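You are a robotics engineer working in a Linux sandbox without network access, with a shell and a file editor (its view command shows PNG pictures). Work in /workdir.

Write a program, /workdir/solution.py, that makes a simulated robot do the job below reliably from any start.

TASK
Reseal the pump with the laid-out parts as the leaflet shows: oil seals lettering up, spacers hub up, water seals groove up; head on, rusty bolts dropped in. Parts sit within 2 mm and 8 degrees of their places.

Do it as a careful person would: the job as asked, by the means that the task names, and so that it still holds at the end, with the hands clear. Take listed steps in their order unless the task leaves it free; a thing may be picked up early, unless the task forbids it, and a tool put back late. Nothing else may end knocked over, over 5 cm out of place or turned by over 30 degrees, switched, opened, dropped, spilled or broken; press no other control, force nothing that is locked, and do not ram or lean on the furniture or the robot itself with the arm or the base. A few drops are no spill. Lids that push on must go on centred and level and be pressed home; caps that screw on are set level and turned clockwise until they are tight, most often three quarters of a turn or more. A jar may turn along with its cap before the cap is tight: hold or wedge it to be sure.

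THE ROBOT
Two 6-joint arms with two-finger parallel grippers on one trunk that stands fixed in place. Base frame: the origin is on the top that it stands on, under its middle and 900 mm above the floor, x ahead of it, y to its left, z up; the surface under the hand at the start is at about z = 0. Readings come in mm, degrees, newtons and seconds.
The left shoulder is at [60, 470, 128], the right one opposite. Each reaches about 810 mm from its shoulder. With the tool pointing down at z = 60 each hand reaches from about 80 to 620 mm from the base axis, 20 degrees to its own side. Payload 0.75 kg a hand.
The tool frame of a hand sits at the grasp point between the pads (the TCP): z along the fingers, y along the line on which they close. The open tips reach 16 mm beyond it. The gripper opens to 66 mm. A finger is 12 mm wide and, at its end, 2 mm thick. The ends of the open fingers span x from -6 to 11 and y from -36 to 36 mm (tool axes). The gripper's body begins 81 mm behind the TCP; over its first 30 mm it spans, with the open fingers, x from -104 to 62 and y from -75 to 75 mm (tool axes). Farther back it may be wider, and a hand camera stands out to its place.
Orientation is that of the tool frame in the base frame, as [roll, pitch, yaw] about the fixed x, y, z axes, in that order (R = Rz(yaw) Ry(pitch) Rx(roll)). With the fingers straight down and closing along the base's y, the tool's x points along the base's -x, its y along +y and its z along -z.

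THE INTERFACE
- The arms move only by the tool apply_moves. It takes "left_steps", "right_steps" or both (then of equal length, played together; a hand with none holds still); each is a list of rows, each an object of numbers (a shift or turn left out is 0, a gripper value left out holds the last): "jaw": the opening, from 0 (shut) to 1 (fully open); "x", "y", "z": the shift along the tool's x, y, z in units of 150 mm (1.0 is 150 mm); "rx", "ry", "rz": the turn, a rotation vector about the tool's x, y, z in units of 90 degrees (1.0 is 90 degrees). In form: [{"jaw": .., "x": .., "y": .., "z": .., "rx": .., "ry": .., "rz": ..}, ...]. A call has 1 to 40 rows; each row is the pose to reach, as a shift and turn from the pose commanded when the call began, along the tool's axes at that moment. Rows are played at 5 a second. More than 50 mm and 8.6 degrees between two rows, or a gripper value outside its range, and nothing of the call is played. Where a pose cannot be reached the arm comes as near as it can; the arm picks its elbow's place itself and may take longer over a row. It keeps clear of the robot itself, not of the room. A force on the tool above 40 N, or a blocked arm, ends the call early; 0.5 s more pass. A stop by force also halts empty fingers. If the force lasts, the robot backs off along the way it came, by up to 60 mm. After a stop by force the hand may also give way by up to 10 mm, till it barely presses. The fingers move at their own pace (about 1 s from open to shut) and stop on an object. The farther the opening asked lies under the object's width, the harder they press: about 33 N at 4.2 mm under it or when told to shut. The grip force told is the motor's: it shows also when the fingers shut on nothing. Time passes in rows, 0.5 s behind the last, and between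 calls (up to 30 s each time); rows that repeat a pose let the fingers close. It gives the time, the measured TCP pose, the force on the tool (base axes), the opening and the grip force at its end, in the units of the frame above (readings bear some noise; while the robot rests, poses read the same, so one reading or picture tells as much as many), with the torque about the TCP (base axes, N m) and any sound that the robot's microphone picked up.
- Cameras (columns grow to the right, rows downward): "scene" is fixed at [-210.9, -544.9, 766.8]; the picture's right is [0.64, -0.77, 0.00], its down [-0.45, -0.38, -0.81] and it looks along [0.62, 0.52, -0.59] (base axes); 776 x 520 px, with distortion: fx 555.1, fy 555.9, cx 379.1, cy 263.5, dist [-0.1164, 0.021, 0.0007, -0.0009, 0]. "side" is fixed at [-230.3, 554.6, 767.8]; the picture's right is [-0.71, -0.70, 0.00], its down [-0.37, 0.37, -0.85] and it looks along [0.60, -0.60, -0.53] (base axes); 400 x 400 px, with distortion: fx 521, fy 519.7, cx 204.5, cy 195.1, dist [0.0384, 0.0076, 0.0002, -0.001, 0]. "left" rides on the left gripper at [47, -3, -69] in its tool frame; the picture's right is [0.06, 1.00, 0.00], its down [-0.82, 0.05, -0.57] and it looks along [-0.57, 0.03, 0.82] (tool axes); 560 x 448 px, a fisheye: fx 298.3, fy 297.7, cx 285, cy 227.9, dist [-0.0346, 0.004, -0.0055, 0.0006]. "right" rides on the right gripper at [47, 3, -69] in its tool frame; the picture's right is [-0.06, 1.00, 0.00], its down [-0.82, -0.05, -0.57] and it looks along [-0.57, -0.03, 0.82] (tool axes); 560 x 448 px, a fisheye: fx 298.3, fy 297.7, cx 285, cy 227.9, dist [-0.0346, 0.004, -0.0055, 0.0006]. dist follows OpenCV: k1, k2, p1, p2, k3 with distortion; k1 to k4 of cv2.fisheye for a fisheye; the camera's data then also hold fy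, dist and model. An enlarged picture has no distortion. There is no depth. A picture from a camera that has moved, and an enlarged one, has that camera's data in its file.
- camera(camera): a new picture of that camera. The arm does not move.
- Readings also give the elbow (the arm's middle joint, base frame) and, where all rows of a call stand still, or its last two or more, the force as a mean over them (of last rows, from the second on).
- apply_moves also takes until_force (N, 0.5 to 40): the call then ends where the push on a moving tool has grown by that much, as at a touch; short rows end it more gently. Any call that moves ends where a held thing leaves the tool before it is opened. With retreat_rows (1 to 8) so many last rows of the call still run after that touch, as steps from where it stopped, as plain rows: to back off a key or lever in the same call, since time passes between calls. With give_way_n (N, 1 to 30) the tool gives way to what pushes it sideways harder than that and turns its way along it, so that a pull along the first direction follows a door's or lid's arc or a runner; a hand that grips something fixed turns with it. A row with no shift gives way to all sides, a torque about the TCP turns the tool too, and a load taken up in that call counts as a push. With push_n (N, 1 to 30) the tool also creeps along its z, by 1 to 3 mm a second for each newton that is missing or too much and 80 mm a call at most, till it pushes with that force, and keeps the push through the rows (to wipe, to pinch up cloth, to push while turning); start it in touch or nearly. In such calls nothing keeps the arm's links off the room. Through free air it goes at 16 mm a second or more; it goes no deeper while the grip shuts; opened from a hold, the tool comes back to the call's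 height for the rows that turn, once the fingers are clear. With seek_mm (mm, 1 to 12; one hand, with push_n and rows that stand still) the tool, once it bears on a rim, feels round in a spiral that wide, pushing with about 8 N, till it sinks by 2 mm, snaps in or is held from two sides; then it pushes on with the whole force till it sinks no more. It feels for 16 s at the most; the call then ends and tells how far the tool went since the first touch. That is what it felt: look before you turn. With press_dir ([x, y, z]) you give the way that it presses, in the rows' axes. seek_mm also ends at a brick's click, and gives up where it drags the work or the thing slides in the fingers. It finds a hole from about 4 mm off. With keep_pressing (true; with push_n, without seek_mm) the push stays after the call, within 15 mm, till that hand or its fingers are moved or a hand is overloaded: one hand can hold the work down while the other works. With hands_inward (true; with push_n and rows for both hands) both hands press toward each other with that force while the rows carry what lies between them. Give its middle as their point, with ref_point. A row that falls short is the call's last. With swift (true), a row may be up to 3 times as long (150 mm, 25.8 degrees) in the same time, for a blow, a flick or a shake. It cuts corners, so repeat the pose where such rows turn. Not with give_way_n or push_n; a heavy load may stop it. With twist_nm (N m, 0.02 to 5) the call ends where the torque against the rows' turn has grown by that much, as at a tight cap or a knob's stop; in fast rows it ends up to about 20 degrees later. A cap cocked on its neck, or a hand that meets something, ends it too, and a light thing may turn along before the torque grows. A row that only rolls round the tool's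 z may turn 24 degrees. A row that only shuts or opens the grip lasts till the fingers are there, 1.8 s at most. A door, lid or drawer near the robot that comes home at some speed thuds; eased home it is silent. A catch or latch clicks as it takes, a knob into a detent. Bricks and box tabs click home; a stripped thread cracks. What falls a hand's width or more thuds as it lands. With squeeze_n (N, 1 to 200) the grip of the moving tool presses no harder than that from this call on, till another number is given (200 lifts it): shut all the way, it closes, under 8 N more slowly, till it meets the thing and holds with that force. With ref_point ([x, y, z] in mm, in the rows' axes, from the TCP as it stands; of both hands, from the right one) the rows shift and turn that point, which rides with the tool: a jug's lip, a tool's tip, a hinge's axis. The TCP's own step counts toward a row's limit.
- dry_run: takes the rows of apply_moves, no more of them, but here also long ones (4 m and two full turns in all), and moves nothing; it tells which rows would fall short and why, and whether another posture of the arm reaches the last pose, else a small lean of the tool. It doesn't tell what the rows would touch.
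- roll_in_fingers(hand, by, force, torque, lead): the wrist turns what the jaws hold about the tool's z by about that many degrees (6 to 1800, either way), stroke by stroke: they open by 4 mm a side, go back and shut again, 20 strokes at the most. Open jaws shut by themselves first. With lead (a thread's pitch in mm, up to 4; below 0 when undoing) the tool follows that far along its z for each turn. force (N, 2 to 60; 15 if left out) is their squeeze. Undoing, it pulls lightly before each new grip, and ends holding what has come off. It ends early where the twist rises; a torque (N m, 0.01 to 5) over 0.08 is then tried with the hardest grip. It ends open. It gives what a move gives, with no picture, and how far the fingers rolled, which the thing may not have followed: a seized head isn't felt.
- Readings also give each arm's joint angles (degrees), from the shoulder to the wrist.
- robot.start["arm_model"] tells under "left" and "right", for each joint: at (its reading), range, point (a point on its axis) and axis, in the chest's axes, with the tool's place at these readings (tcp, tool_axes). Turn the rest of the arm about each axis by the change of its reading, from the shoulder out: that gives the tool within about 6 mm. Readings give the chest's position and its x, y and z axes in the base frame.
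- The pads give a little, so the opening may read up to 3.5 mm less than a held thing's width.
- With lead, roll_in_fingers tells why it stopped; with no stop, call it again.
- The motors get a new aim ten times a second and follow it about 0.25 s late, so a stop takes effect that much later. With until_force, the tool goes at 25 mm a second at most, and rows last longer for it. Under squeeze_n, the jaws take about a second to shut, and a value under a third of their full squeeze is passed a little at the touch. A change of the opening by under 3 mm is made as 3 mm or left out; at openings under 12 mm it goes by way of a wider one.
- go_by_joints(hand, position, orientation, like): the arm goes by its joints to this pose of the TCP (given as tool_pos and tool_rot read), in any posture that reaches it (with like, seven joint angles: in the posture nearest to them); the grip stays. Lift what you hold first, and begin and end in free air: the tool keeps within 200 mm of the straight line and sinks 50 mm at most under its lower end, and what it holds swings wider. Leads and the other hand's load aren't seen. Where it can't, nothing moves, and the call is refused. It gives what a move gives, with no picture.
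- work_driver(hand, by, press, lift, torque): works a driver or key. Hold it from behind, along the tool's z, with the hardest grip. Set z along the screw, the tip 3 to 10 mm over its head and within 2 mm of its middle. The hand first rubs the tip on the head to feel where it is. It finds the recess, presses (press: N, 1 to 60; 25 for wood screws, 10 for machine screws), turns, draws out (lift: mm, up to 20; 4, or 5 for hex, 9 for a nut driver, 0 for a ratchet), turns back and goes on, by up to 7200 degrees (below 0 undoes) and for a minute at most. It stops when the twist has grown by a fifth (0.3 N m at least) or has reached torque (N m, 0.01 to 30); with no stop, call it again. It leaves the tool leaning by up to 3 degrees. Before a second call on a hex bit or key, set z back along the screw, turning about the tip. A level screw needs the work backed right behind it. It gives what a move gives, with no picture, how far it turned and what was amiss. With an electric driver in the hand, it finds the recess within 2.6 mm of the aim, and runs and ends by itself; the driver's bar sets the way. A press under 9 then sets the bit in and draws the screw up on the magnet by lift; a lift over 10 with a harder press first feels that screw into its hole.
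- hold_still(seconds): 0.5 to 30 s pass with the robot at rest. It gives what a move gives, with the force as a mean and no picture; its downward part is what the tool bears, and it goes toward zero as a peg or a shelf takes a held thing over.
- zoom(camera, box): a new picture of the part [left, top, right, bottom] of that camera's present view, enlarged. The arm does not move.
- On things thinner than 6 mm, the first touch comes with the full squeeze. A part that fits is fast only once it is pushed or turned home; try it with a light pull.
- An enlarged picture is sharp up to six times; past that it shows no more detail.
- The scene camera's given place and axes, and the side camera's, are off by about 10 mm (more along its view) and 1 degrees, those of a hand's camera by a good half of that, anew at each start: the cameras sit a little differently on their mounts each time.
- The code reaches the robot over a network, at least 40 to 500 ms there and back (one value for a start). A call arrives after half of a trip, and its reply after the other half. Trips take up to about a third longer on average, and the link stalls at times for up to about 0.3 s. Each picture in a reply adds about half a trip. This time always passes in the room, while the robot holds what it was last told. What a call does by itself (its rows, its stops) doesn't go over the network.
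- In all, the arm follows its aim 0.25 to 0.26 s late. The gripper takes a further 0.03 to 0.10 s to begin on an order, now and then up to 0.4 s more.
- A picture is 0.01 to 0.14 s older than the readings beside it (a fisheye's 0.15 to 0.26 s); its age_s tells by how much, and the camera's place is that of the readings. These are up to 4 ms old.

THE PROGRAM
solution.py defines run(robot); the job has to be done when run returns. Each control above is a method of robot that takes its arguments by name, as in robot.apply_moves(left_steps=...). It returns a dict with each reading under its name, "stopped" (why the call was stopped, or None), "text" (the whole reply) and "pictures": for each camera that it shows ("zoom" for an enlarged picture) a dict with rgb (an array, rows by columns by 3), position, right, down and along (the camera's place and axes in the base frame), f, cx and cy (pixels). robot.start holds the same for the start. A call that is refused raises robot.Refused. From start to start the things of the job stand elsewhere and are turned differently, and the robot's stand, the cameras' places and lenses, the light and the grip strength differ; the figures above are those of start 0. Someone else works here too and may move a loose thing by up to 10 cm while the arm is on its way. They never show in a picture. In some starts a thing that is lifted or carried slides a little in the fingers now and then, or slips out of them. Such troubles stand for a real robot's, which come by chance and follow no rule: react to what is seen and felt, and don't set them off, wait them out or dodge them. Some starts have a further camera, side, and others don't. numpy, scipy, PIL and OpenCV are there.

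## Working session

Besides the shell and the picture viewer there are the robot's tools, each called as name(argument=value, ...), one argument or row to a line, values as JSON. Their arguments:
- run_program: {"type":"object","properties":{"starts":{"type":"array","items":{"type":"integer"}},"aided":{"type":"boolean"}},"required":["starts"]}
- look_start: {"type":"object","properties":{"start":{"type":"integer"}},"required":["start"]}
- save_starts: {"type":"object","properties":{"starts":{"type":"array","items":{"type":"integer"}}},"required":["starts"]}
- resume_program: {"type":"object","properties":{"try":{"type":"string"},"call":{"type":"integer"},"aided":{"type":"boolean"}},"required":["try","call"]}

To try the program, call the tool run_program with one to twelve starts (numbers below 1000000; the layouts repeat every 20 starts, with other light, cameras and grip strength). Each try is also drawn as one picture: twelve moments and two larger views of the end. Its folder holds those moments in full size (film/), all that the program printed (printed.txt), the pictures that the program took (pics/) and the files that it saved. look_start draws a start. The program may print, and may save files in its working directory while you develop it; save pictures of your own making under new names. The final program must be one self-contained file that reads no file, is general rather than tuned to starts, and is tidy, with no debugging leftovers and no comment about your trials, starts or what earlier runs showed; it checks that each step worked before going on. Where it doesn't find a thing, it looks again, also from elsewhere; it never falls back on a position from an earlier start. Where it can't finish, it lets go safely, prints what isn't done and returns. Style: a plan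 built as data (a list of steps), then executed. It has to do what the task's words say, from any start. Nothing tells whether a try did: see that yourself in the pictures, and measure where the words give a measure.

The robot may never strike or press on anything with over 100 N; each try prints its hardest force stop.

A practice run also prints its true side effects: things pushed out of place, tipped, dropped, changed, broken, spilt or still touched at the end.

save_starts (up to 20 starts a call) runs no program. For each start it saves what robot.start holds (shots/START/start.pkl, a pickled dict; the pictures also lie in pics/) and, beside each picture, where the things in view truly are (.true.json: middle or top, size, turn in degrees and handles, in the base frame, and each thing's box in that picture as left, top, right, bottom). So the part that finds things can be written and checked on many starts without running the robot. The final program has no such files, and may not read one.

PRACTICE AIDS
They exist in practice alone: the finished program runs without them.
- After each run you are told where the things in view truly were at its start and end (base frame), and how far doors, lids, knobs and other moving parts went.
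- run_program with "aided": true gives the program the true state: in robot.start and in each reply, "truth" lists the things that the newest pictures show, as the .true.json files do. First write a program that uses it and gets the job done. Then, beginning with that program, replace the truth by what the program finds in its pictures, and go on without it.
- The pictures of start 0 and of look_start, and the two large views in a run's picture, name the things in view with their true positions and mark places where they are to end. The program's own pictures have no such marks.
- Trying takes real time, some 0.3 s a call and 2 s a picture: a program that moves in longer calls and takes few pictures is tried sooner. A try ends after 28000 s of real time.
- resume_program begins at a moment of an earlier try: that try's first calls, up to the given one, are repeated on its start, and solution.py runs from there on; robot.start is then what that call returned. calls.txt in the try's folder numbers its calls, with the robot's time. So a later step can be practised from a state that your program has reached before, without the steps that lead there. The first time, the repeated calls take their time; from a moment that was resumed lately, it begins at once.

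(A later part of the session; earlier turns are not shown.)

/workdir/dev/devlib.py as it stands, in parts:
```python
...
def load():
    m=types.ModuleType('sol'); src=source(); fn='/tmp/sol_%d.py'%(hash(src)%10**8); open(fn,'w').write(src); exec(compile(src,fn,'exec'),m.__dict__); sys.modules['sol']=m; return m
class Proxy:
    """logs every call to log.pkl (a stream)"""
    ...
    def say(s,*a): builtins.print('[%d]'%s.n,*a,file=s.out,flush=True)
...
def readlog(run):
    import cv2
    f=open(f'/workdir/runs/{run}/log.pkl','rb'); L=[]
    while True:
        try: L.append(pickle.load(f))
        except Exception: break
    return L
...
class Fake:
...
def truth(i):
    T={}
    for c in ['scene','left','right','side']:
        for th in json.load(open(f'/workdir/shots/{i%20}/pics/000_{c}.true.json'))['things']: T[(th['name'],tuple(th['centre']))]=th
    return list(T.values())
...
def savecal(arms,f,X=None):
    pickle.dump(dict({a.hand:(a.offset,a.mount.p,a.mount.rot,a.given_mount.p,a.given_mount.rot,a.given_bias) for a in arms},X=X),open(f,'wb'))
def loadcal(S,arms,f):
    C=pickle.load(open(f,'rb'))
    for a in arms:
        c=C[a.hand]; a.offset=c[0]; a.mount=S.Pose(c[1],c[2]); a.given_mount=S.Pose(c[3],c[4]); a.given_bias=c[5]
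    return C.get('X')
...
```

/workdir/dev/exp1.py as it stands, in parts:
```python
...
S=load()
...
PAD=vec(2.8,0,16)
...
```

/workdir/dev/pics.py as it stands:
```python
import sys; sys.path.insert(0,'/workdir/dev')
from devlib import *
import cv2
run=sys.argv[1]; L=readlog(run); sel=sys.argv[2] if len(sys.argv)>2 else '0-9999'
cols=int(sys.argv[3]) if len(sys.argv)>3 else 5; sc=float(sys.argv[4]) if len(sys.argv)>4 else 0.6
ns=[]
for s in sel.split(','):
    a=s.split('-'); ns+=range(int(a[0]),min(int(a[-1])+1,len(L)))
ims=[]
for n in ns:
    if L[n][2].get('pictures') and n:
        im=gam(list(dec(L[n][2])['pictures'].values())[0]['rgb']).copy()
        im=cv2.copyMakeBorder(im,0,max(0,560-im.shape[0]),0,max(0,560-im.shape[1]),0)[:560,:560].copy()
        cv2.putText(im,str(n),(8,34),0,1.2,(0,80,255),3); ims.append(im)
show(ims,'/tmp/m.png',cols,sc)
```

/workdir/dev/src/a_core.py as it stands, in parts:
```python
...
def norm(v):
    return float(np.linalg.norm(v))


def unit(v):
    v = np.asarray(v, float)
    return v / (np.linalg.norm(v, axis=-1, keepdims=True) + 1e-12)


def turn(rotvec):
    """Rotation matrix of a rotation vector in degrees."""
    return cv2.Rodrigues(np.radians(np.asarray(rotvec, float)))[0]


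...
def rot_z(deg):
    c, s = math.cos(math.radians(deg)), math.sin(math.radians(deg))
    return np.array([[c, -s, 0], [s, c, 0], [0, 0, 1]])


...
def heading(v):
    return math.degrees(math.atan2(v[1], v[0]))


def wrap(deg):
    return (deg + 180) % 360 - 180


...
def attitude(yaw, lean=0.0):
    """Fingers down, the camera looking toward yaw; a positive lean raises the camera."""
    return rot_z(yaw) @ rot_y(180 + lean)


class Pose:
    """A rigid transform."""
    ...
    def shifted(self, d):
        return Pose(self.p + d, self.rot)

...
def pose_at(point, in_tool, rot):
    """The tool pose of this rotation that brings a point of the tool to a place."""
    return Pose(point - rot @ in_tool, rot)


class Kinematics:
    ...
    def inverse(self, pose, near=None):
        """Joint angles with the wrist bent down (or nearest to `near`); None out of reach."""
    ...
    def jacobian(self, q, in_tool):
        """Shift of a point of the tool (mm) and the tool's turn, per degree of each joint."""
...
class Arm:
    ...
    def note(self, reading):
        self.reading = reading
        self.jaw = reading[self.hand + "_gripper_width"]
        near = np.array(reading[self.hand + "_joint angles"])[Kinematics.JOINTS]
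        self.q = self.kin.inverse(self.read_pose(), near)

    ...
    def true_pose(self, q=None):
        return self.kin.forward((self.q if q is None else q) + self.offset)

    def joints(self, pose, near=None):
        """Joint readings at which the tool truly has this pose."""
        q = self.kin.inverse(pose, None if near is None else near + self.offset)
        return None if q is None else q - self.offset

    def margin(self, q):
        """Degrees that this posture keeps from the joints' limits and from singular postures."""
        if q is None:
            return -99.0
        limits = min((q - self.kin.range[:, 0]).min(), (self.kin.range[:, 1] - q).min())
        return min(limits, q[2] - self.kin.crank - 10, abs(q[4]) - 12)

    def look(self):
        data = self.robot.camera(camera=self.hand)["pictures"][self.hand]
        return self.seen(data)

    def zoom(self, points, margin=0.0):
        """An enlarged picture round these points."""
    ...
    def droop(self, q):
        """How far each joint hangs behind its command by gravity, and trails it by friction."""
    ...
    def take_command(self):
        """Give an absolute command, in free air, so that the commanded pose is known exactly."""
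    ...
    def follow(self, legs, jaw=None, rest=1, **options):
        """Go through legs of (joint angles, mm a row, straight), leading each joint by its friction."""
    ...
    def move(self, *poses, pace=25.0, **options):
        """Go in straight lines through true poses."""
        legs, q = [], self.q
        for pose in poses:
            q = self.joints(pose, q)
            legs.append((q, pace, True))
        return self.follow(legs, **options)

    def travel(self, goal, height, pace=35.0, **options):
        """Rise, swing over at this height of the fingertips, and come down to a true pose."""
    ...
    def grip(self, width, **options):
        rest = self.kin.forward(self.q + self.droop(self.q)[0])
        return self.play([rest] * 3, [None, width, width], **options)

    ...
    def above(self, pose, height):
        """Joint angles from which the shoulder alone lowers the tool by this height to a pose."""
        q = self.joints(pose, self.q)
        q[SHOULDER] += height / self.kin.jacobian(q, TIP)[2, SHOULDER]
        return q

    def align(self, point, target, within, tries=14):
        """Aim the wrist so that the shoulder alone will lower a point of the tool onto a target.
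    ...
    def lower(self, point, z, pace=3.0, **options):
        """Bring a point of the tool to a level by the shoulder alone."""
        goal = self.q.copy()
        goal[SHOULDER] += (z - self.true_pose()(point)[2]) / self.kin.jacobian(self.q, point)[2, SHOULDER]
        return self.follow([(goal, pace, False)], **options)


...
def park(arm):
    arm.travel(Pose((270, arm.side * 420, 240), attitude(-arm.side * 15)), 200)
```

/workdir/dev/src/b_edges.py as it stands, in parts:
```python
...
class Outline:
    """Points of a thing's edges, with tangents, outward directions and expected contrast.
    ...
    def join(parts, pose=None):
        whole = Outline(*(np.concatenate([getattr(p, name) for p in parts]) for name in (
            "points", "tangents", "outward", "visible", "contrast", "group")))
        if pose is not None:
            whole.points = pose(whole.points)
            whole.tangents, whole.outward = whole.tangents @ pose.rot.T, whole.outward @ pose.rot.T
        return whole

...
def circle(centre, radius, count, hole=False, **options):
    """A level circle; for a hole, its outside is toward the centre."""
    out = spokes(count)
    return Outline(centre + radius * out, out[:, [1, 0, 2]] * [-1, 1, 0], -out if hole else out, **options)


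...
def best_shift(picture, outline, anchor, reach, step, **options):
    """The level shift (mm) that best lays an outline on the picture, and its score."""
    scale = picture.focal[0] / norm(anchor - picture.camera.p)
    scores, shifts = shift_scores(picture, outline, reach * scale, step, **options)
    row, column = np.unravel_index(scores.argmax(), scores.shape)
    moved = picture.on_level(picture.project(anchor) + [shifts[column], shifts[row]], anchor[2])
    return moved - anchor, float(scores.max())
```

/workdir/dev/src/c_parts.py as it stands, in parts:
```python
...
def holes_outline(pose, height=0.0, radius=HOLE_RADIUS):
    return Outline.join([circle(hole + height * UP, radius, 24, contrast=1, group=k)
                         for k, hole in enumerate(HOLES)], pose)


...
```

View /tmp/m.png

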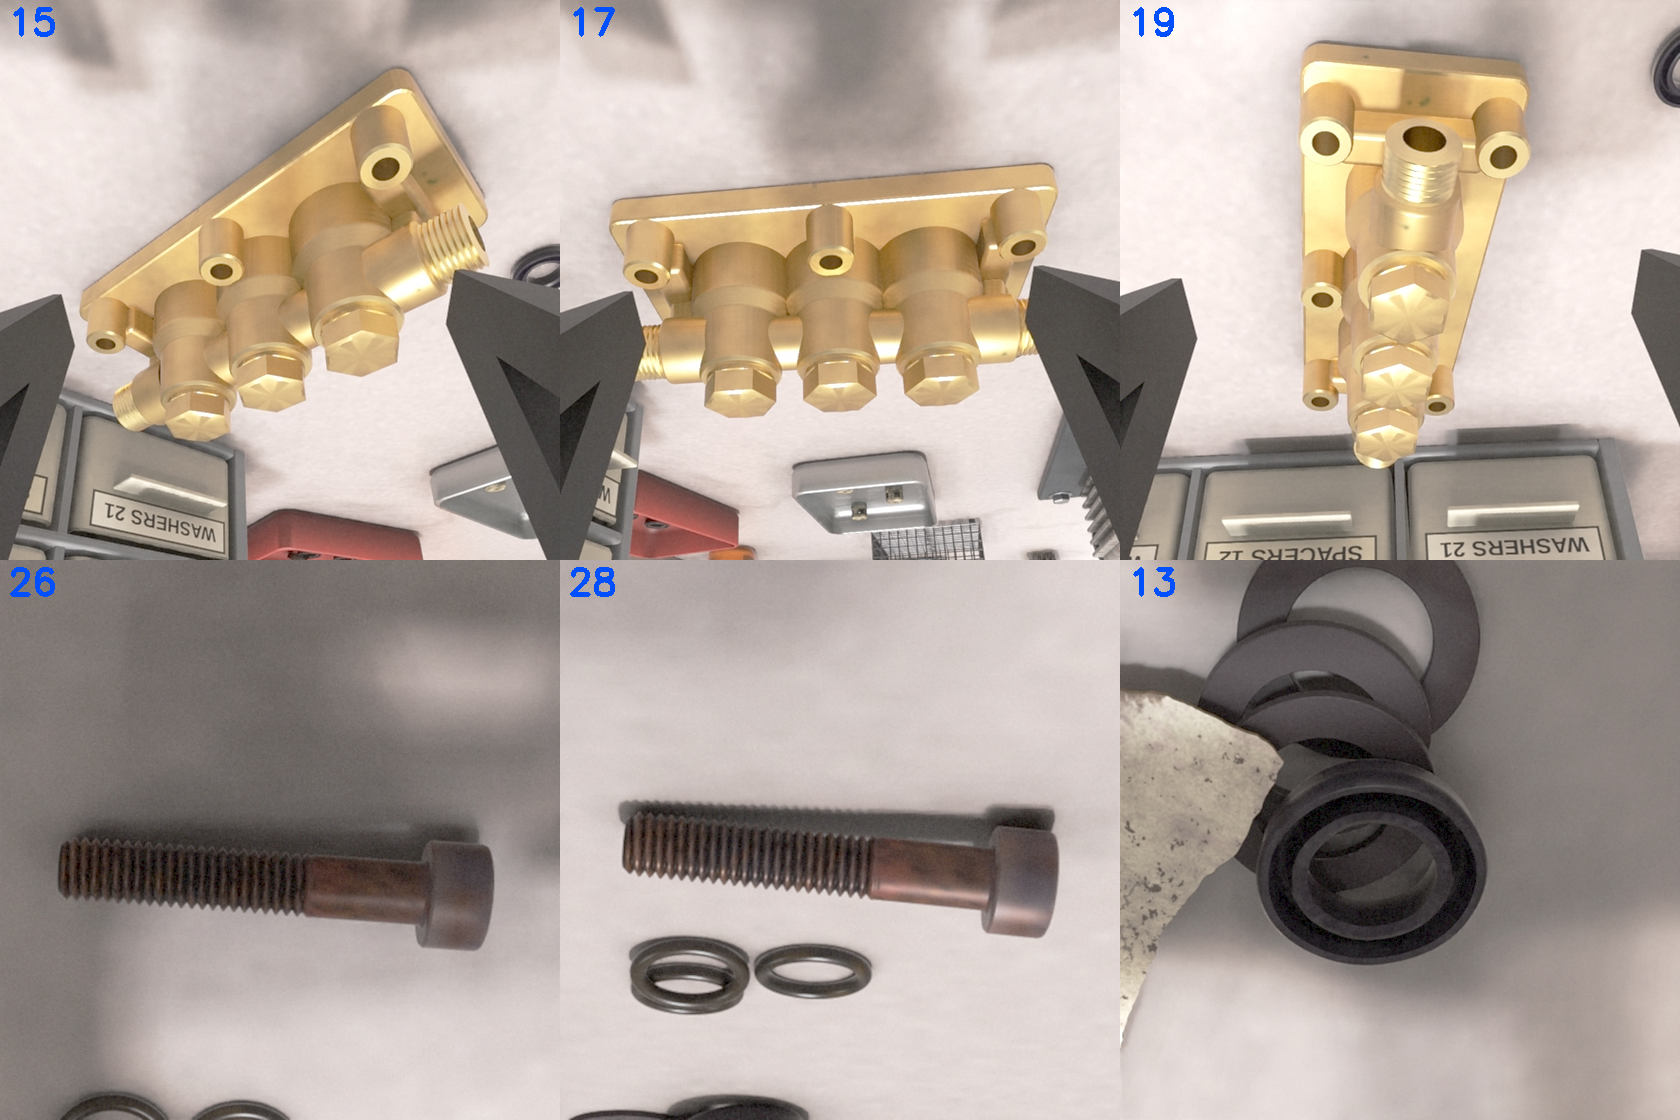

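```bash
cd /workdir; cat > dev/exp3.py <<'E'
import sys; sys.path.insert(0,'/workdir/dev')
from exp1 import *
def which(robot):
    import os; return int(os.getcwd().split('start')[-1])
def head_outline(x):
    pose=Pose((x[0],x[1],0),S.rot_z(x[2]))
    return S.Outline.join([S.holes_outline(pose,24,3.3)]+[S.circle(pose(h+24*UP),6,24,group=5) for h in S.HOLES])
def run(robot):
    r=Proxy(robot); arms=[S.Arm(r,h) for h in S.HANDS]; L,R=arms; st=which(robot)
    loadcal(S,arms,f'/workdir/runs/006_start{st}/cal.pkl'); savecal(arms,'cal.pkl')
    L.take_command(); R.take_command(); S.park(R); T=truth(st)
    d=unit(PAD-L.mount.p)
    if st in (0,1):
        for name in ('oil seal','water seal','clean brass spacer','rusty bolt'):
            c=min((vec(*t['centre']) for t in T if t['name']==name),key=lambda c:norm(c[:2]-(300,40))); c[2]=2
            r.say('====',name,c)
            for yaw,lean,far in ((-60,30,25),(-60,10,25),(-60,-10,25),(-30,-25,35),(-20,-40,60)):
                pose=pose_at(c,PAD+d*far,attitude(yaw,lean))
                if L.margin(L.joints(pose))<0: r.say('skip',yaw,lean); continue
                L.travel(pose,130,jaw=60); L.zoom([c],24 if 'bolt' in name else 16); r.say(name,yaw,lean)
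        return
    t=[t for t in T if 'head' in t['name']][0]; c=vec(*t['centre']); c[2]=0
    ax=t['yaw'] if abs(S.wrap(t['yaw']+35))<90 else t['yaw']+180
    L.travel(pose_at(c+24*UP,PAD+d*60,attitude(ax,0)),130,jaw=66); p=L.zoom([c+24*UP],70)
    x0=vec(c[0],c[1],t['yaw']-90); sh,sc=S.best_shift(p,head_outline(x0),c+24*UP,8,2); x0[:2]+=sh[:2]
    f=S.Fit([p],lambda x,p:head_outline(x),x0,[3,3,3]); r.say('head',f.x,f.share,sc)
    H=Pose((f.x[0],f.x[1],0),S.rot_z(f.x[2]+90)); lean=-12
    along=S.heading(H.rot[:,0]); along=along if abs(S.wrap(along+35))<90 else along+180
    if st==14:
        L.move(L.true_pose().shifted(20*UP)); L.grip(0,squeeze_n=5)
        for name,pt,yaw,lean in (('cap',(0,0,55.5),along,-12),('cap-30',(30,0,55.5),along,-12),('between',(15,0,48),along-90,0),('port',(50,0,48),along-90,0),('boss',(54,-22,24),along,-5),('plate',(15,-23,6),along,-5)):
            pt=H(vec(*pt)); rot=attitude(yaw,lean); goal=pose_at(pt,PAD,rot)
            if L.margin(L.joints(goal))<-5: r.say('skip',name); continue
            L.travel(pose_at(pt+15*UP,PAD,rot),85); L.follow([(L.above(goal,6),10,True)]); L.align(PAD,pt,1.0,4)
            for dz in (-2,-5,-9):
                L.lower(PAD,pt[2]+dz); z=L.true_pose()(PAD)[2]; r.say(name,H.inv()(L.true_pose()(PAD)),L.reading['left_ft_force'])
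                if z>pt[2]+dz+2.5: break
            L.zoom([pt],25)
            L.move(L.true_pose().shifted(15*UP))
        return
    for xh,zs in ((0,(50,45,40,33,26)),(15,(40,33,22)),(30,(33,))):
        for z in zs:
            pt=H(vec(xh,0,z)); goal=pose_at(pt,PAD,attitude(along,lean))
            if z==zs[0]: L.travel(goal.shifted(6*UP),80,jaw=42)
            L.move(goal,pace=5); L.grip(0,squeeze_n=10); L.grip(0)
            r.say('grip',H.inv()(L.true_pose()(PAD)),L.jaw,L.reading['left_gripper_force']); L.zoom([pt],30); L.grip(42)
    pt=H(vec(0,0,33)); goal=pose_at(pt,PAD,attitude(along,lean)); L.travel(goal.shifted(6*UP),80,jaw=42); L.move(goal,pace=5); L.grip(0,squeeze_n=200)
    r.say('held',L.jaw); L.look()
    up=L.true_pose().shifted(30*UP); L.move(up,pace=8); r.say('lifted',L.true_pose().p-up.p,L.reading['left_ft_force'],L.jaw); L.look()
    show=Pose((380,40,230),attitude(-90,-60)); L.travel(show,170,pace=25); r.say('show',L.true_pose().p-show.p,L.jaw); L.look()
    under=L.true_pose()(PAD+vec(0,0,33))
    for lean in (-60,-75):
        pose=pose_at(under,PAD+unit(PAD-R.mount.p)*70,attitude(90,lean)); r.say('margin',R.margin(R.joints(pose)))
        R.travel(pose,200); R.look(); R.zoom([under],60)
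    S.park(R)
    L.travel(goal.shifted(8*UP),110); L.lower(PAD,32); L.grip(45); L.move(L.true_pose().shifted(50*UP))
E
cp dev/exp3.py solution.py; sed -i '1s/.*/import sys; sys.path.insert(0,"\/workdir\/dev")/' solution.py
```

```text
(no output)
```

run_program(
  starts=[0,1,8,14],
)

```text
start 0: the program crashed; ended at 15 s after 8 calls; force stops 0; side effects: none; picture: runs/013_start0/film.png
truly, at the start (base frame, mm): oil seal middle [211.0, -197.0, 2.0], turned 63.0 degrees; oil seal middle [441.0, 84.0, 2.0], turned 178.0 degrees; oil seal middle [355.0, 98.0, 2.0], turned 126.0 degrees; clean brass spacer middle [289.0, 27.0, 4.0], turned -12.0 degrees; clean brass spacer middle [439.0, 29.0, 4.0], turned 81.0 degrees; scuffed brass spacer middle [371.0, -260.0, 4.0], turned -100.0 degrees; water seal middle [343.0, -88.0, 4.0], turned -48.0 degrees; water seal middle [491.0, 51.0, 3.0], turned 167.0 degrees; water seal middle [265.0, -181.0, 3.0], turned -9.0 degrees; brass pump head middle [550.0, -29.0, 24.0], turned -9.0 degrees; rusty bolt middle [423.0, -32.0, 4.0], turned -19.0 degrees; rusty bolt middle [350.0, 10.0, 4.0], turned 0.0 degrees; rusty bolt middle [278.0, -18.0, 4.0], turned -179.0 degrees; rusty bolt middle [223.0, 19.0, 4.0], turned -124.0 degrees; rusty bolt middle [215.0, -69.0, 4.0], turned -72.0 degrees; right pump plunger middle [390.0, 180.0, 84.0], slid to -3.5 (shut -4.0, open 4.0)
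truly, at the end (base frame, mm): oil seal middle [211.0, -197.0, 2.0], turned 63.0 degrees; oil seal middle [441.0, 84.0, 2.0], turned 178.0 degrees; oil seal middle [355.0, 98.0, 2.0], turned 126.0 degrees; clean brass spacer middle [289.0, 27.0, 4.0], turned -12.0 degrees; clean brass spacer middle [439.0, 29.0, 4.0], turned 81.0 degrees; scuffed brass spacer middle [371.0, -260.0, 4.0], turned -100.0 degrees; water seal middle [343.0, -88.0, 4.0], turned -48.0 degrees; water seal middle [491.0, 51.0, 3.0], turned 167.0 degrees; water seal middle [265.0, -181.0, 3.0], turned -9.0 degrees; brass pump head middle [550.0, -29.0, 24.0], turned -9.0 degrees; rusty bolt middle [423.0, -32.0, 4.0], turned -19.0 degrees; rusty bolt middle [350.0, 10.0, 4.0], turned 0.0 degrees; rusty bolt middle [278.0, -18.0, 4.0], turned -179.0 degrees; rusty bolt middle [223.0, 19.0, 4.0], turned -124.0 degrees; rusty bolt middle [215.0, -69.0, 4.0], turned -72.0 degrees; hex key middle [280.0, 85.0, 3.0], turned -10.0 degrees
truly, parts that move: right pump plunger slides from -4 (shut) to 4 (open) mm: -3.5 at the start, -3.5 to -3.5 on the way, -3.5 at the end
Traceback (most recent call last):
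  File "solution.py", line 20, in run
    L.travel(pose,130,jaw=60); L.zoom([c],24 if 'bolt' in name else 16); r.say(name,yaw,lean)
    ~~~~~~~~^^^^^^^^^^^^^^^^^
  File "/tmp/sol_60515387.py", line 415, in travel
    return self.follow(legs, **options)
           ~~~~~~~~~~~^^^^^^^^^^^^^^^^^
  File "/tmp/sol_60515387.py", line 395, in follow
    return self.play(commands, [jaw] * len(commands), **options)
           ~~~~~~~~~^^^^^^^^^^^^^^^^^^^^^^^^^^^^^^^^^^^^^^^^^^^^
  File "/tmp/sol_60515387.py", line 338, in play
    self.note(self.robot.apply_moves(**{self.hand + "_steps": rows}, **options))
              ~~~~~~~~~~~~~~~~~~~~~~^^^^^^^^^^^^^^^^^^^^^^^^^^^^^^^^^^^^^^^^^^^
  File "/workdir/dev/devlib.py", line 19, in f
    t=time.time(); r=getattr(s._r,name)(**k); s.n+=1; s._dump((name,k,dict(r,real=time.time()-t)))
                     ~~~~~~~~~~~~~~~~~~^^^^^
Refused: row 1 steps farther than a row can; nothing moved

start 1: the program crashed; ended at 15 s after 8 calls; force stops 0; side effects: none; picture: runs/013_start1/film.png
truly, at the start (base frame, mm): oil seal middle [324.0, -214.0, 2.0], turned -2.0 degrees; oil seal middle [276.0, -209.0, 2.0], turned 106.0 degrees; oil seal middle [318.0, -80.0, 4.0], turned 34.0 degrees; clean brass spacer middle [543.0, -61.0, 4.0], turned -45.0 degrees; clean brass spacer middle [452.0, 40.0, 4.0], turned 134.0 degrees; scuffed brass spacer middle [463.0, -279.0, 4.0], turned 82.0 degrees; water seal middle [217.0, 67.0, 3.0], turned -147.0 degrees; water seal middle [390.0, -218.0, 3.0], turned 125.0 degrees; water seal middle [365.0, 61.0, 3.0], turned -22.0 degrees; brass pump head middle [561.0, 75.0, 24.0], turned 42.0 degrees; rusty bolt middle [475.0, -30.0, 4.0], turned 13.0 degrees; rusty bolt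 middle [322.0, 21.0, 4.0], turned -4.0 degrees; rusty bolt middle [285.0, -20.0, 4.0], turned -172.0 degrees; rusty bolt middle [227.0, 15.0, 4.0], turned -86.0 degrees; rusty bolt middle [319.0, -133.0, 4.0], turned -80.0 degrees; right pump plunger middle [390.0, 180.0, 84.0], slid to -3.5 (shut -4.0, open 4.0)
truly, at the end (base frame, mm): oil seal middle [324.0, -214.0, 2.0], turned -2.0 degrees; oil seal middle [276.0, -209.0, 2.0], turned 106.0 degrees; oil seal middle [318.0, -80.0, 4.0], turned 34.0 degrees; clean brass spacer middle [543.0, -61.0, 4.0], turned -45.0 degrees; clean brass spacer middle [452.0, 40.0, 4.0], turned 134.0 degrees; scuffed brass spacer middle [463.0, -279.0, 4.0], turned 82.0 degrees; water seal middle [217.0, 67.0, 3.0], turned -147.0 degrees; water seal middle [390.0, -218.0, 3.0], turned 125.0 degrees; water seal middle [365.0, 61.0, 3.0], turned -22.0 degrees; brass pump head middle [561.0, 75.0, 24.0], turned 42.0 degrees; rusty bolt middle [475.0, -30.0, 4.0], turned 13.0 degrees; rusty bolt middle [322.0, 21.0, 4.0], turned -4.0 degrees; rusty bolt middle [285.0, -20.0, 4.0], turned -172.0 degrees; rusty bolt middle [227.0, 15.0, 4.0], turned -86.0 degrees; rusty bolt middle [319.0, -133.0, 4.0], turned -80.0 degrees; large o-ring middle [277.0, -63.0, 2.0], turned -70.0 degrees
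truly, parts that move: right pump plunger slides from -4 (shut) to 4 (open) mm: -3.5 at the start, -3.5 to -3.5 on the way, -3.5 at the end
Traceback (most recent call last):
  File "solution.py", line 20, in run
    L.travel(pose,130,jaw=60); L.zoom([c],24 if 'bolt' in name else 16); r.say(name,yaw,lean)
    ~~~~~~~~^^^^^^^^^^^^^^^^^
  File "/tmp/sol_23020142.py", line 415, in travel
    return self.follow(legs, **options)
           ~~~~~~~~~~~^^^^^^^^^^^^^^^^^
  File "/tmp/sol_23020142.py", line 395, in follow
    return self.play(commands, [jaw] * len(commands), **options)
           ~~~~~~~~~^^^^^^^^^^^^^^^^^^^^^^^^^^^^^^^^^^^^^^^^^^^^
  File "/tmp/sol_23020142.py", line 338, in play
    self.note(self.robot.apply_moves(**{self.hand + "_steps": rows}, **options))
              ~~~~~~~~~~~~~~~~~~~~~~^^^^^^^^^^^^^^^^^^^^^^^^^^^^^^^^^^^^^^^^^^^
  File "/workdir/dev/devlib.py", line 19, in f
    t=time.time(); r=getattr(s._r,name)(**k); s.n+=1; s._dump((name,k,dict(r,real=time.time()-t)))
                     ~~~~~~~~~~~~~~~~~~^^^^^
Refused: row 1 steps farther than a row can; nothing moved

start 8: the program crashed; ended at 110 s after 65 calls; force stops 1, the hardest at 40 N; side effects: manifold is still touched; picture: runs/013_start8/film.png
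truly, at the start (base frame, mm): oil seal middle [471.0, 186.0, 2.0], turned 75.0 degrees; oil seal middle [554.0, 6.0, 2.0], turned -28.0 degrees; oil seal middle [399.0, -120.0, 2.0], turned -103.0 degrees; clean brass spacer middle [268.0, 127.0, 4.0], turned -87.0 degrees; clean brass spacer middle [401.0, 112.0, 4.0], turned 98.0 degrees; scuffed brass spacer middle [561.0, 195.0, 4.0], turned -43.0 degrees; water seal middle [311.0, -42.0, 3.0], turned -63.0 degrees; water seal middle [264.0, 55.0, 3.0], turned -101.0 degrees; water seal middle [344.0, -104.0, 3.0], turned 137.0 degrees; brass pump head middle [509.0, 113.0, 24.0], turned 2.0 degrees; rusty bolt middle [494.0, 25.0, 4.0], turned 12.0 degrees; rusty bolt middle [329.0, 116.0, 4.0], turned -2.0 degrees; rusty bolt middle [270.0, 90.0, 4.0], turned 180.0 degrees; rusty bolt middle [219.0, 115.0, 4.0], turned -93.0 degrees; rusty bolt middle [222.0, 24.0, 4.0], turned -100.0 degrees; large o-ring middle [269.0, 14.0, 1.0], turned 20.0 degrees
truly, at the end (base frame, mm): oil seal middle [471.0, 186.0, 2.0], turned 75.0 degrees; oil seal middle [554.0, 6.0, 2.0], turned -28.0 degrees; oil seal middle [399.0, -120.0, 2.0], turned -103.0 degrees; clean brass spacer middle [268.0, 127.0, 4.0], turned -87.0 degrees; clean brass spacer middle [401.0, 112.0, 4.0], turned 98.0 degrees; scuffed brass spacer middle [561.0, 195.0, 4.0], turned -43.0 degrees; water seal middle [311.0, -42.0, 3.0], turned -63.0 degrees; water seal middle [264.0, 55.0, 3.0], turned -101.0 degrees; water seal middle [344.0, -104.0, 3.0], turned 137.0 degrees; brass pump head middle [485.0, 97.0, 125.0], turned -12.0 degrees; rusty bolt middle [494.0, 25.0, 4.0], turned 12.0 degrees; rusty bolt middle [329.0, 116.0, 4.0],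 turned -2.0 degrees; rusty bolt middle [270.0, 90.0, 4.0], turned 180.0 degrees; rusty bolt middle [219.0, 115.0, 4.0], turned -93.0 degrees; rusty bolt middle [222.0, 24.0, 4.0], turned -100.0 degrees; valve plug middle [487.0, 98.0, 151.0], turned -12.0 degrees
truly, parts that move: right pump plunger slides from -4 (shut) to 4 (open) mm: -3.5 at the start, -3.5 to -3.5 on the way, -3.5 at the end
Traceback (most recent call last):
  File "solution.py", line 54, in run
    R.travel(pose,200); R.look(); R.zoom([under],60)
    ~~~~~~~~^^^^^^^^^^
  File "/tmp/sol_85795383.py", line 415, in travel
    return self.follow(legs, **options)
           ~~~~~~~~~~~^^^^^^^^^^^^^^^^^
  File "/tmp/sol_85795383.py", line 395, in follow
    return self.play(commands, [jaw] * len(commands), **options)
           ~~~~~~~~~^^^^^^^^^^^^^^^^^^^^^^^^^^^^^^^^^^^^^^^^^^^^
  File "/tmp/sol_85795383.py", line 338, in play
    self.note(self.robot.apply_moves(**{self.hand + "_steps": rows}, **options))
              ~~~~~~~~~~~~~~~~~~~~~~^^^^^^^^^^^^^^^^^^^^^^^^^^^^^^^^^^^^^^^^^^^
  File "/workdir/dev/devlib.py", line 19, in f
    t=time.time(); r=getattr(s._r,name)(**k); s.n+=1; s._dump((name,k,dict(r,real=time.time()-t)))
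                     ~~~~~~~~~~~~~~~~~~^^^^^
Refused: row 1 steps farther than a row can; nothing moved

start 14: the program ran to its end; ended at 62 s after 43 calls; force stops 0; side effects: none; picture: runs/013_start14/film.png
truly, at the start (base frame, mm): oil seal middle [411.0, 182.0, 2.0], turned 56.0 degrees; oil seal middle [261.0, -119.0, 2.0], turned -174.0 degrees; oil seal middle [375.0, 43.0, 2.0], turned 27.0 degrees; clean brass spacer middle [533.0, -103.0, 4.0], turned 34.0 degrees; clean brass spacer middle [414.0, 129.0, 4.0], turned 133.0 degrees; scuffed brass spacer middle [561.0, -17.0, 4.0], turned -92.0 degrees; water seal middle [275.0, -162.0, 3.0], turned -40.0 degrees; water seal middle [223.0, -29.0, 3.0], turned 101.0 degrees; water seal middle [533.0, 112.0, 3.0], turned -82.0 degrees; brass pump head middle [543.0, 186.0, 24.0], turned -174.0 degrees; rusty bolt middle [510.0, 36.0, 4.0], turned 25.0 degrees; rusty bolt middle [480.0, 107.0, 4.0], turned 17.0 degrees; rusty bolt middle [271.0, 123.0, 4.0], turned 179.0 degrees; rusty bolt middle [227.0, 120.0, 4.0], turned -96.0 degrees; rusty bolt middle [217.0, 47.0, 4.0], turned -66.0 degrees; middle pump plunger middle [390.0, 310.0, 91.0], slid to 3.5 (shut -4.0, open 4.0)
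truly, at the end (base frame, mm): oil seal middle [411.0, 182.0, 2.0], turned 56.0 degrees; oil seal middle [261.0, -119.0, 2.0], turned -174.0 degrees; oil seal middle [375.0, 43.0, 2.0], turned 27.0 degrees; clean brass spacer middle [533.0, -103.0, 4.0], turned 34.0 degrees; clean brass spacer middle [414.0, 129.0, 4.0], turned 133.0 degrees; scuffed brass spacer middle [561.0, -17.0, 4.0], turned -92.0 degrees; water seal middle [275.0, -162.0, 3.0], turned -40.0 degrees; water seal middle [223.0, -29.0, 3.0], turned 101.0 degrees; water seal middle [533.0, 112.0, 3.0], turned -82.0 degrees; brass pump head middle [544.0, 185.0, 24.0], turned -175.0 degrees; rusty bolt middle [510.0, 36.0, 4.0], turned 25.0 degrees; rusty bolt middle [480.0, 107.0, 4.0], turned 17.0 degrees; rusty bolt middle [271.0, 123.0, 4.0], turned 179.0 degrees; rusty bolt middle [227.0, 120.0, 4.0], turned -96.0 degrees; rusty bolt middle [217.0, 47.0, 4.0], turned -66.0 degrees; valve plug middle [544.0, 185.0, 51.0], turned -175.0 degrees
truly, parts that move: middle pump plunger slides from -4 (shut) to 4 (open) mm: 3.5 at the start, 3.5 to 3.5 on the way, 3.5 at the end
```

```bash
cd /workdir; cat runs/013_start8/out.txt runs/013_start14/out.txt; python dev/pics.py 013_start8 0-70 5 0.6; cp /tmp/m.png /tmp/m2.png;  python dev/pics.py 013_start14 0-70 4 0.6
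```

```text
[5] head [510.04 108.54 -88.48] 0.3929058050529824 0.3085175156593323
[9] grip [-0.08 -0.   50.38] 18.4 9.0
[13] STOPPED stopped in row 2 (left hand): the held thing left the tool; the commanded pose is now the measured one
[14] grip [ 1.27 -0.35 46.22] 18.4 8.5
[19] grip [ 3.09 -0.69 49.79] 18.4 8.4
[24] grip [ 2.83 -1.07 47.91] 18.4 7.9
[29] grip [ 3.8  -1.32 39.63] 25.6 9.2
[35] grip [17.86 -2.48 57.79] 0.0 0.0
[40] grip [19.47 -0.75 48.53] 7.4 12.9
[45] grip [19.33 -0.86 37.18] 19.4 7.5
[51] grip [35.07 -0.8  47.67] 18.4 8.7
[56] held 25.2
[58] lifted [ -3.34   1.7  -15.81] [8.4, -8.0, -21.0] 25.2
[60] STOPPED stopped in row 10 (left hand): the force on the tool passed its limit at 40 N (the readings are from after the stop); the commanded pose is now the measured one
[60] show [111.91  53.8  -68.7 ] 25.2
[61] margin 30.2940311765458
[64] margin 26.559664905508242
[5] head [ 541.47  183.85 -264.55] 0.5077673445973131 0.43234720826148987
[11] cap [-0.1  -0.25 58.9 ] [-8.7, 5.2, 6.2]
[16] cap-30 [29.56 -0.54 59.08] [-4.3, 4.3, 8.4]
[21] between [15.29  0.24 51.83] [-6.8, 3.9, 6.1]
[26] port [50.09 -1.38 47.64] [-3.5, 3.2, 4.6]
[27] port [49.99 -1.39 47.63] [-5.0, 3.7, 8.0]
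[32] boss [ 53.99 -21.17  25.12] [-9.5, 7.7, 5.1]
[41] plate [ 11.25 -24.    19.34] [-14.6, 8.1, 17.1]
```

View /tmp/m2.png

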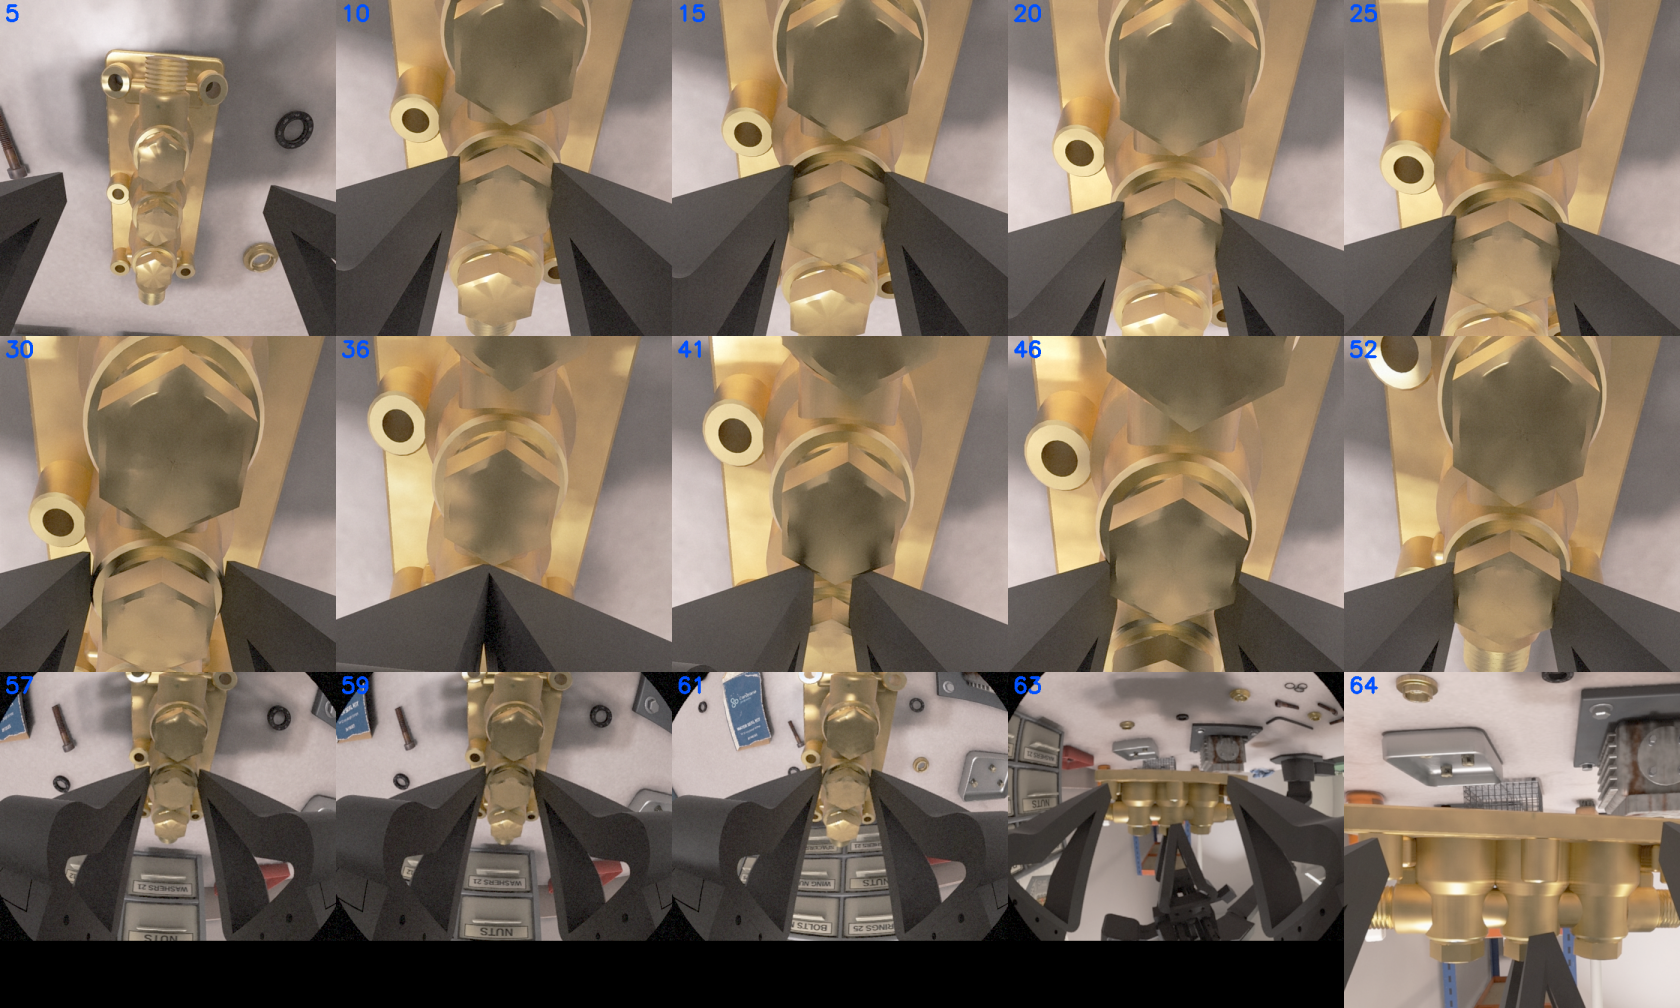

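```bash
cd /workdir; cat > /tmp/v.py <<'E'
import sys; sys.path.insert(0,'/workdir/dev')
from devlib import *
L=readlog('013_start8')
for n in list(range(11,15))+list(range(53,64)):
    name,k,r=L[n]
    if name=='apply_moves': print(n,list(k)[0][0],len(list(k.values())[0]),r['left_tool_pos'],r['left_tool_rot'],r['left_ft_force'],r['left_wrist_torque'],r['left_joint angles'],r['left_gripper_width'],r['left_gripper_force'],r['stopped'])
for row in L[58][1]['left_steps']: print(np.array(list(row.values()))*[150,150,150,90,90,90])
print(L[60][2]['text'][:300])
L=readlog('013_start14')
for n in range(8,42):
    name,k,r=L[n]
    if name=='apply_moves': print(n,len(list(k.values())[0]),round(k['left_steps'][-1]['z']*150,1),r['left_tool_pos'],r['left_ft_force'])
E
python /tmp/v.py
```

```text
11 l 3 [506.5, 114.7, 71.3] [176.4, 12.9, 177.8] [-1.2, 1.2, -2.1] [-0.12, -0.21, -0.04] [42.4, 42.5, 0.0, 55.7, -11.4, 74.5, 42.9] 42.2 0.1 None
12 l 3 [507.3, 114.5, 65.5] [176.5, 12.6, 177.8] [-12.0, 9.7, 0.4] [0.16, -0.01, 0.02] [42.2, 43.1, 0.0, 55.7, -11.2, 74.0, 42.8] 42.2 0.0 None
13 l 3 [508.1, 114.5, 67.3] [176.5, 12.9, 177.9] [4.6, -3.8, 1.2] [0.25, 0.07, 0.03] [42.2, 42.9, 0.0, 55.7, -11.3, 74.0, 42.9] 18.4 9.0 stopped in row 2 (left hand): the held thing left the tool; the commanded pose is now the measured one
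14 l 3 [508.3, 114.5, 67.4] [176.6, 12.8, 177.9] [-4.3, 4.7, -10.1] [-0.1, -0.27, -0.07] [42.2, 43.0, 0.0, 55.7, -11.3, 74.1, 42.8] 18.4 8.5 None
53 l 3 [542.5, 114.1, 71.9] [177.6, 14.2, 178.2] [17.8, -15.9, -0.7] [0.13, 0.25, 0.03] [39.9, 49.0, 0.0, 43.7, -10.8, 77.7, 39.8] 42.2 0.1 None
54 l 6 [507.4, 112.1, 73.3] [177.1, 13.6, 177.8] [1.5, -1.1, 5.3] [0.09, 0.31, 0.03] [42.5, 42.2, 0.0, 56.0, -11.5, 73.5, 43.0] 42.2 0.0 None
55 l 5 [507.6, 112.9, 62.8] [176.8, 13.4, 177.8] [-7.4, 6.5, 0.9] [-0.1, -0.06, 0.0] [42.4, 42.8, 0.0, 57.0, -11.6, 72.4, 43.3] 42.2 0.0 None
56 l 3 [508.1, 113.8, 62.9] [176.8, 13.3, 177.8] [3.9, -3.0, -3.1] [0.01, -0.26, -0.09] [42.3, 42.8, 0.0, 57.0, -11.6, 72.4, 43.2] 25.2 33.5 None
58 l 5 [504.3, 115.9, 77.1] [175.8, 11.6, 177.8] [8.4, -8.0, -21.0] [-0.02, -0.31, -0.04] [42.3, 42.9, 0.0, 53.9, -10.9, 77.3, 42.4] 25.2 33.1 None
60 l 39 [488.5, 101.1, 165.3] [178.8, 6.5, 165.7] [-15.4, 13.5, -15.5] [-0.19, -0.14, -0.06] [42.2, 45.0, 0.0, 32.3, -4.1, 97.4, 27.2] 25.2 32.9 stopped in row 10 (left hand): the force on the tool passed its limit at 40 N (the readings are from after the stop); the commanded pose is now the measured one
62 r 30 [488.7, 101.2, 163.7] [178.7, 6.4, 165.7] [-10.9, 10.5, -13.0] [-0.09, -0.08, -0.04] [42.1, 45.2, 0.0, 32.2, -4.1, 97.5, 27.2] 25.2 33.1 None
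[ -5.44   0.58 -17.51   0.75  -0.74  -0.3 ]
[ -7.02   1.17 -24.8    0.74  -0.74  -0.35]
[ -8.59   1.76 -32.08   0.72  -0.73  -0.41]
[-10.17   2.35 -39.37   0.71  -0.73  -0.46]
[-10.17   2.35 -39.37   0.71  -0.73  -0.46]
time: 101.7
left_tool_pos: [488.5, 101.1, 165.3]
left_tool_rot: [178.8, 6.5, 165.7]
left_ft_force: [-15.4, 13.5, -15.5]
left_wrist_torque: [-0.19, -0.14, -0.06]
left_gripper_width: 25.2
left_gripper_force: 32.9
left_joint angles: [42.2, 45.0, 0.0, 32.3, -4.1, 97.4, 27.2]
left_elbow: [249.0, 299.1, 2
8 6 33.1 [542.0, 184.2, 84.4] [2.2, -2.3, 4.1]
9 2 2.5 [542.7, 184.5, 78.5] [6.7, -4.8, 3.0]
10 4 -4.4 [543.2, 184.5, 77.3] [-1.4, 1.1, -2.4]
11 4 16.4 [543.3, 184.8, 75.3] [-8.7, 5.2, 6.2]
13 2 -38.0 [543.9, 185.0, 90.3] [2.5, -2.3, -6.7]
14 4 15.2 [513.6, 182.4, 81.5] [0.3, -1.1, 0.8]
15 2 -6.3 [514.1, 181.8, 77.5] [14.9, -9.8, -1.7]
16 4 20.8 [514.2, 182.0, 75.7] [-4.3, 4.3, 8.4]
18 2 -36.7 [514.4, 182.2, 89.5] [2.9, -1.8, -7.3]
19 23 34.4 [527.6, 182.7, 76.9] [1.4, -0.8, 3.5]
20 2 -8.2 [529.1, 181.9, 68.3] [20.3, -13.0, -1.0]
21 4 23.1 [528.5, 181.3, 66.7] [-6.8, 3.9, 6.1]
23 2 -40.0 [529.6, 180.5, 81.1] [3.3, -2.8, -6.5]
24 6 22.8 [493.5, 178.6, 76.8] [3.3, -2.5, 3.9]
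25 2 -3.9 [495.2, 177.6, 70.3] [11.8, -8.9, 0.0]
26 5 18.9 [494.3, 179.4, 62.7] [-3.5, 3.2, 4.6]
27 3 3.1 [494.4, 179.4, 62.7] [-5.0, 3.7, 8.0]
29 2 -37.3 [494.5, 179.2, 77.0] [2.2, -1.2, -6.3]
30 24 42.8 [490.3, 202.7, 54.4] [2.4, -1.1, 4.4]
31 2 8.9 [490.4, 200.8, 45.4] [0.9, -1.0, 4.0]
32 4 6.1 [489.8, 201.0, 40.9] [-9.5, 7.7, 5.1]
34 2 -34.3 [490.2, 200.9, 55.8] [2.6, -1.0, -7.2]
35 9 42.5 [530.3, 210.3, 39.6] [0.2, 0.2, 6.7]
36 3 8.9 [532.5, 210.2, 36.1] [2.9, -0.3, 16.7]
37 4 -17.7 [532.0, 210.0, 35.9] [3.1, 0.1, 0.3]
38 4 0.0 [531.2, 209.6, 35.9] [0.2, 1.2, -0.6]
39 4 -0.1 [531.4, 209.2, 35.9] [2.9, -1.3, 0.6]
40 4 -0.0 [531.5, 208.3, 36.9] [1.2, -1.1, 1.2]
41 8 24.6 [531.7, 209.4, 34.1] [-14.6, 8.1, 17.1]
```

```bash
cd /workdir; cat >> dev/devlib.py <<'E'
def commands(S,L,hand):
    """commanded pose after each call, None where unknown"""
    from scipy.spatial.transform import Rotation
    out=[]; c=None
    for name,k,r in L:
        if name=='go_by_joints' and k['hand']==hand: c=S.Pose(k['position'],Rotation.from_euler('xyz',k['orientation'],degrees=True).as_matrix())
        if name=='apply_moves' and hand+'_steps' in k and c is not None:
            w=k[hand+'_steps'][-1]; c=c@S.Pose(150*np.array([w[a] for a in 'xyz']),S.turn(90*np.array([w['r'+a] for a in 'xyz'])))
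            if r['stopped'] or 'out of reach' in r['text']: c=None
        out.append(c)
    return out
E
cat > /tmp/v.py <<'E'
import sys; sys.path.insert(0,'/workdir/dev')
from devlib import *
S=load(); X=[];Y=[];G=[]
for run in ('012_start0','013_start14','011_start0'):
    L=readlog(run); a=S.Arm(Fake(L),'left'); C=commands(S,L,'left')
    for (name,k,r),c in zip(L,C):
        if name=='apply_moves' and 'left_steps' in k and c is not None:
            a.note(r); J=a.kin.jacobian(a.q,np.zeros(3)); tau=(J[:3].T@np.array(r['left_ft_force']))/1000*57.3+J[3:].T@np.array(r['left_wrist_torque'])
            X.append(a.kin.inverse(c,a.q)-a.q-a.droop(a.q)[0]); Y.append(tau)
X=np.array(X);Y=np.array(Y)
for j in range(6):
    k,b=np.polyfit(X[:,j],Y[:,j],1); print(j,'Nm/deg %.3f  Nm/rad %.0f  b %.2f res %.2f sd %.2f'%(k,k*57.3,b,np.std(Y[:,j]-k*X[:,j]-b),Y[:,j].std()), np.percentile(Y[:,j],[3,15,50,85,97]))
L=readlog('013_start8'); a=S.Arm(Fake(L),'left')
for n in (55,56,58,60,62):
    r=L[n][2]; a.note(r); J=a.kin.jacobian(a.q,np.zeros(3)); tau=(J[:3].T@np.array(r['left_ft_force']))/1000*57.3+J[3:].T@np.array(r['left_wrist_torque']); print(n,tau,'per N down',-J[2]*57.3/1000)
E
python /tmp/v.py
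```

```text
0 Nm/deg -0.992  Nm/rad -57  b 0.04 res 0.32 sd 0.33 [-0.58 -0.29  0.02  0.37  0.71]
1 Nm/deg -1.828  Nm/rad -105  b 0.39 res 1.20 sd 1.62 [-2.46 -1.66  0.23  1.53  3.22]
2 Nm/deg -2.223  Nm/rad -127  b -0.21 res 1.98 sd 2.14 [-4.37 -2.23 -0.28  1.87  3.62]
3 Nm/deg -0.344  Nm/rad -20  b 0.04 res 0.15 sd 0.16 [-0.29 -0.13  0.04  0.19  0.32]
4 Nm/deg -0.768  Nm/rad -44  b -0.24 res 1.36 sd 1.38 [-2.95 -1.48 -0.14  1.28  2.25]
5 Nm/deg -0.017  Nm/rad -1  b 0.01 res 0.03 sd 0.03 [-0.05 -0.02  0.01  0.03  0.06]
55 [-0.27  0.02  2.01  0.1   1.81  0.03] per N down [-0.    0.57  0.32  0.04  0.03 -0.  ]
56 [ 0.04  1.26 -0.38 -0.19 -1.08 -0.08] per N down [-0.    0.57  0.32  0.04  0.03 -0.  ]
58 [ 0.62 11.07  3.79  0.57 -2.13 -0.01] per N down [-0.    0.57  0.32  0.04  0.02 -0.  ]
60 [-0.04  7.77  7.3   0.28  4.12 -0.04] per N down [-0.    0.57  0.31  0.01  0.02 -0.  ]
62 [-0.44  6.69  5.94  0.07  3.12 -0.03] per N down [-0.    0.57  0.31  0.01  0.02 -0.  ]
```

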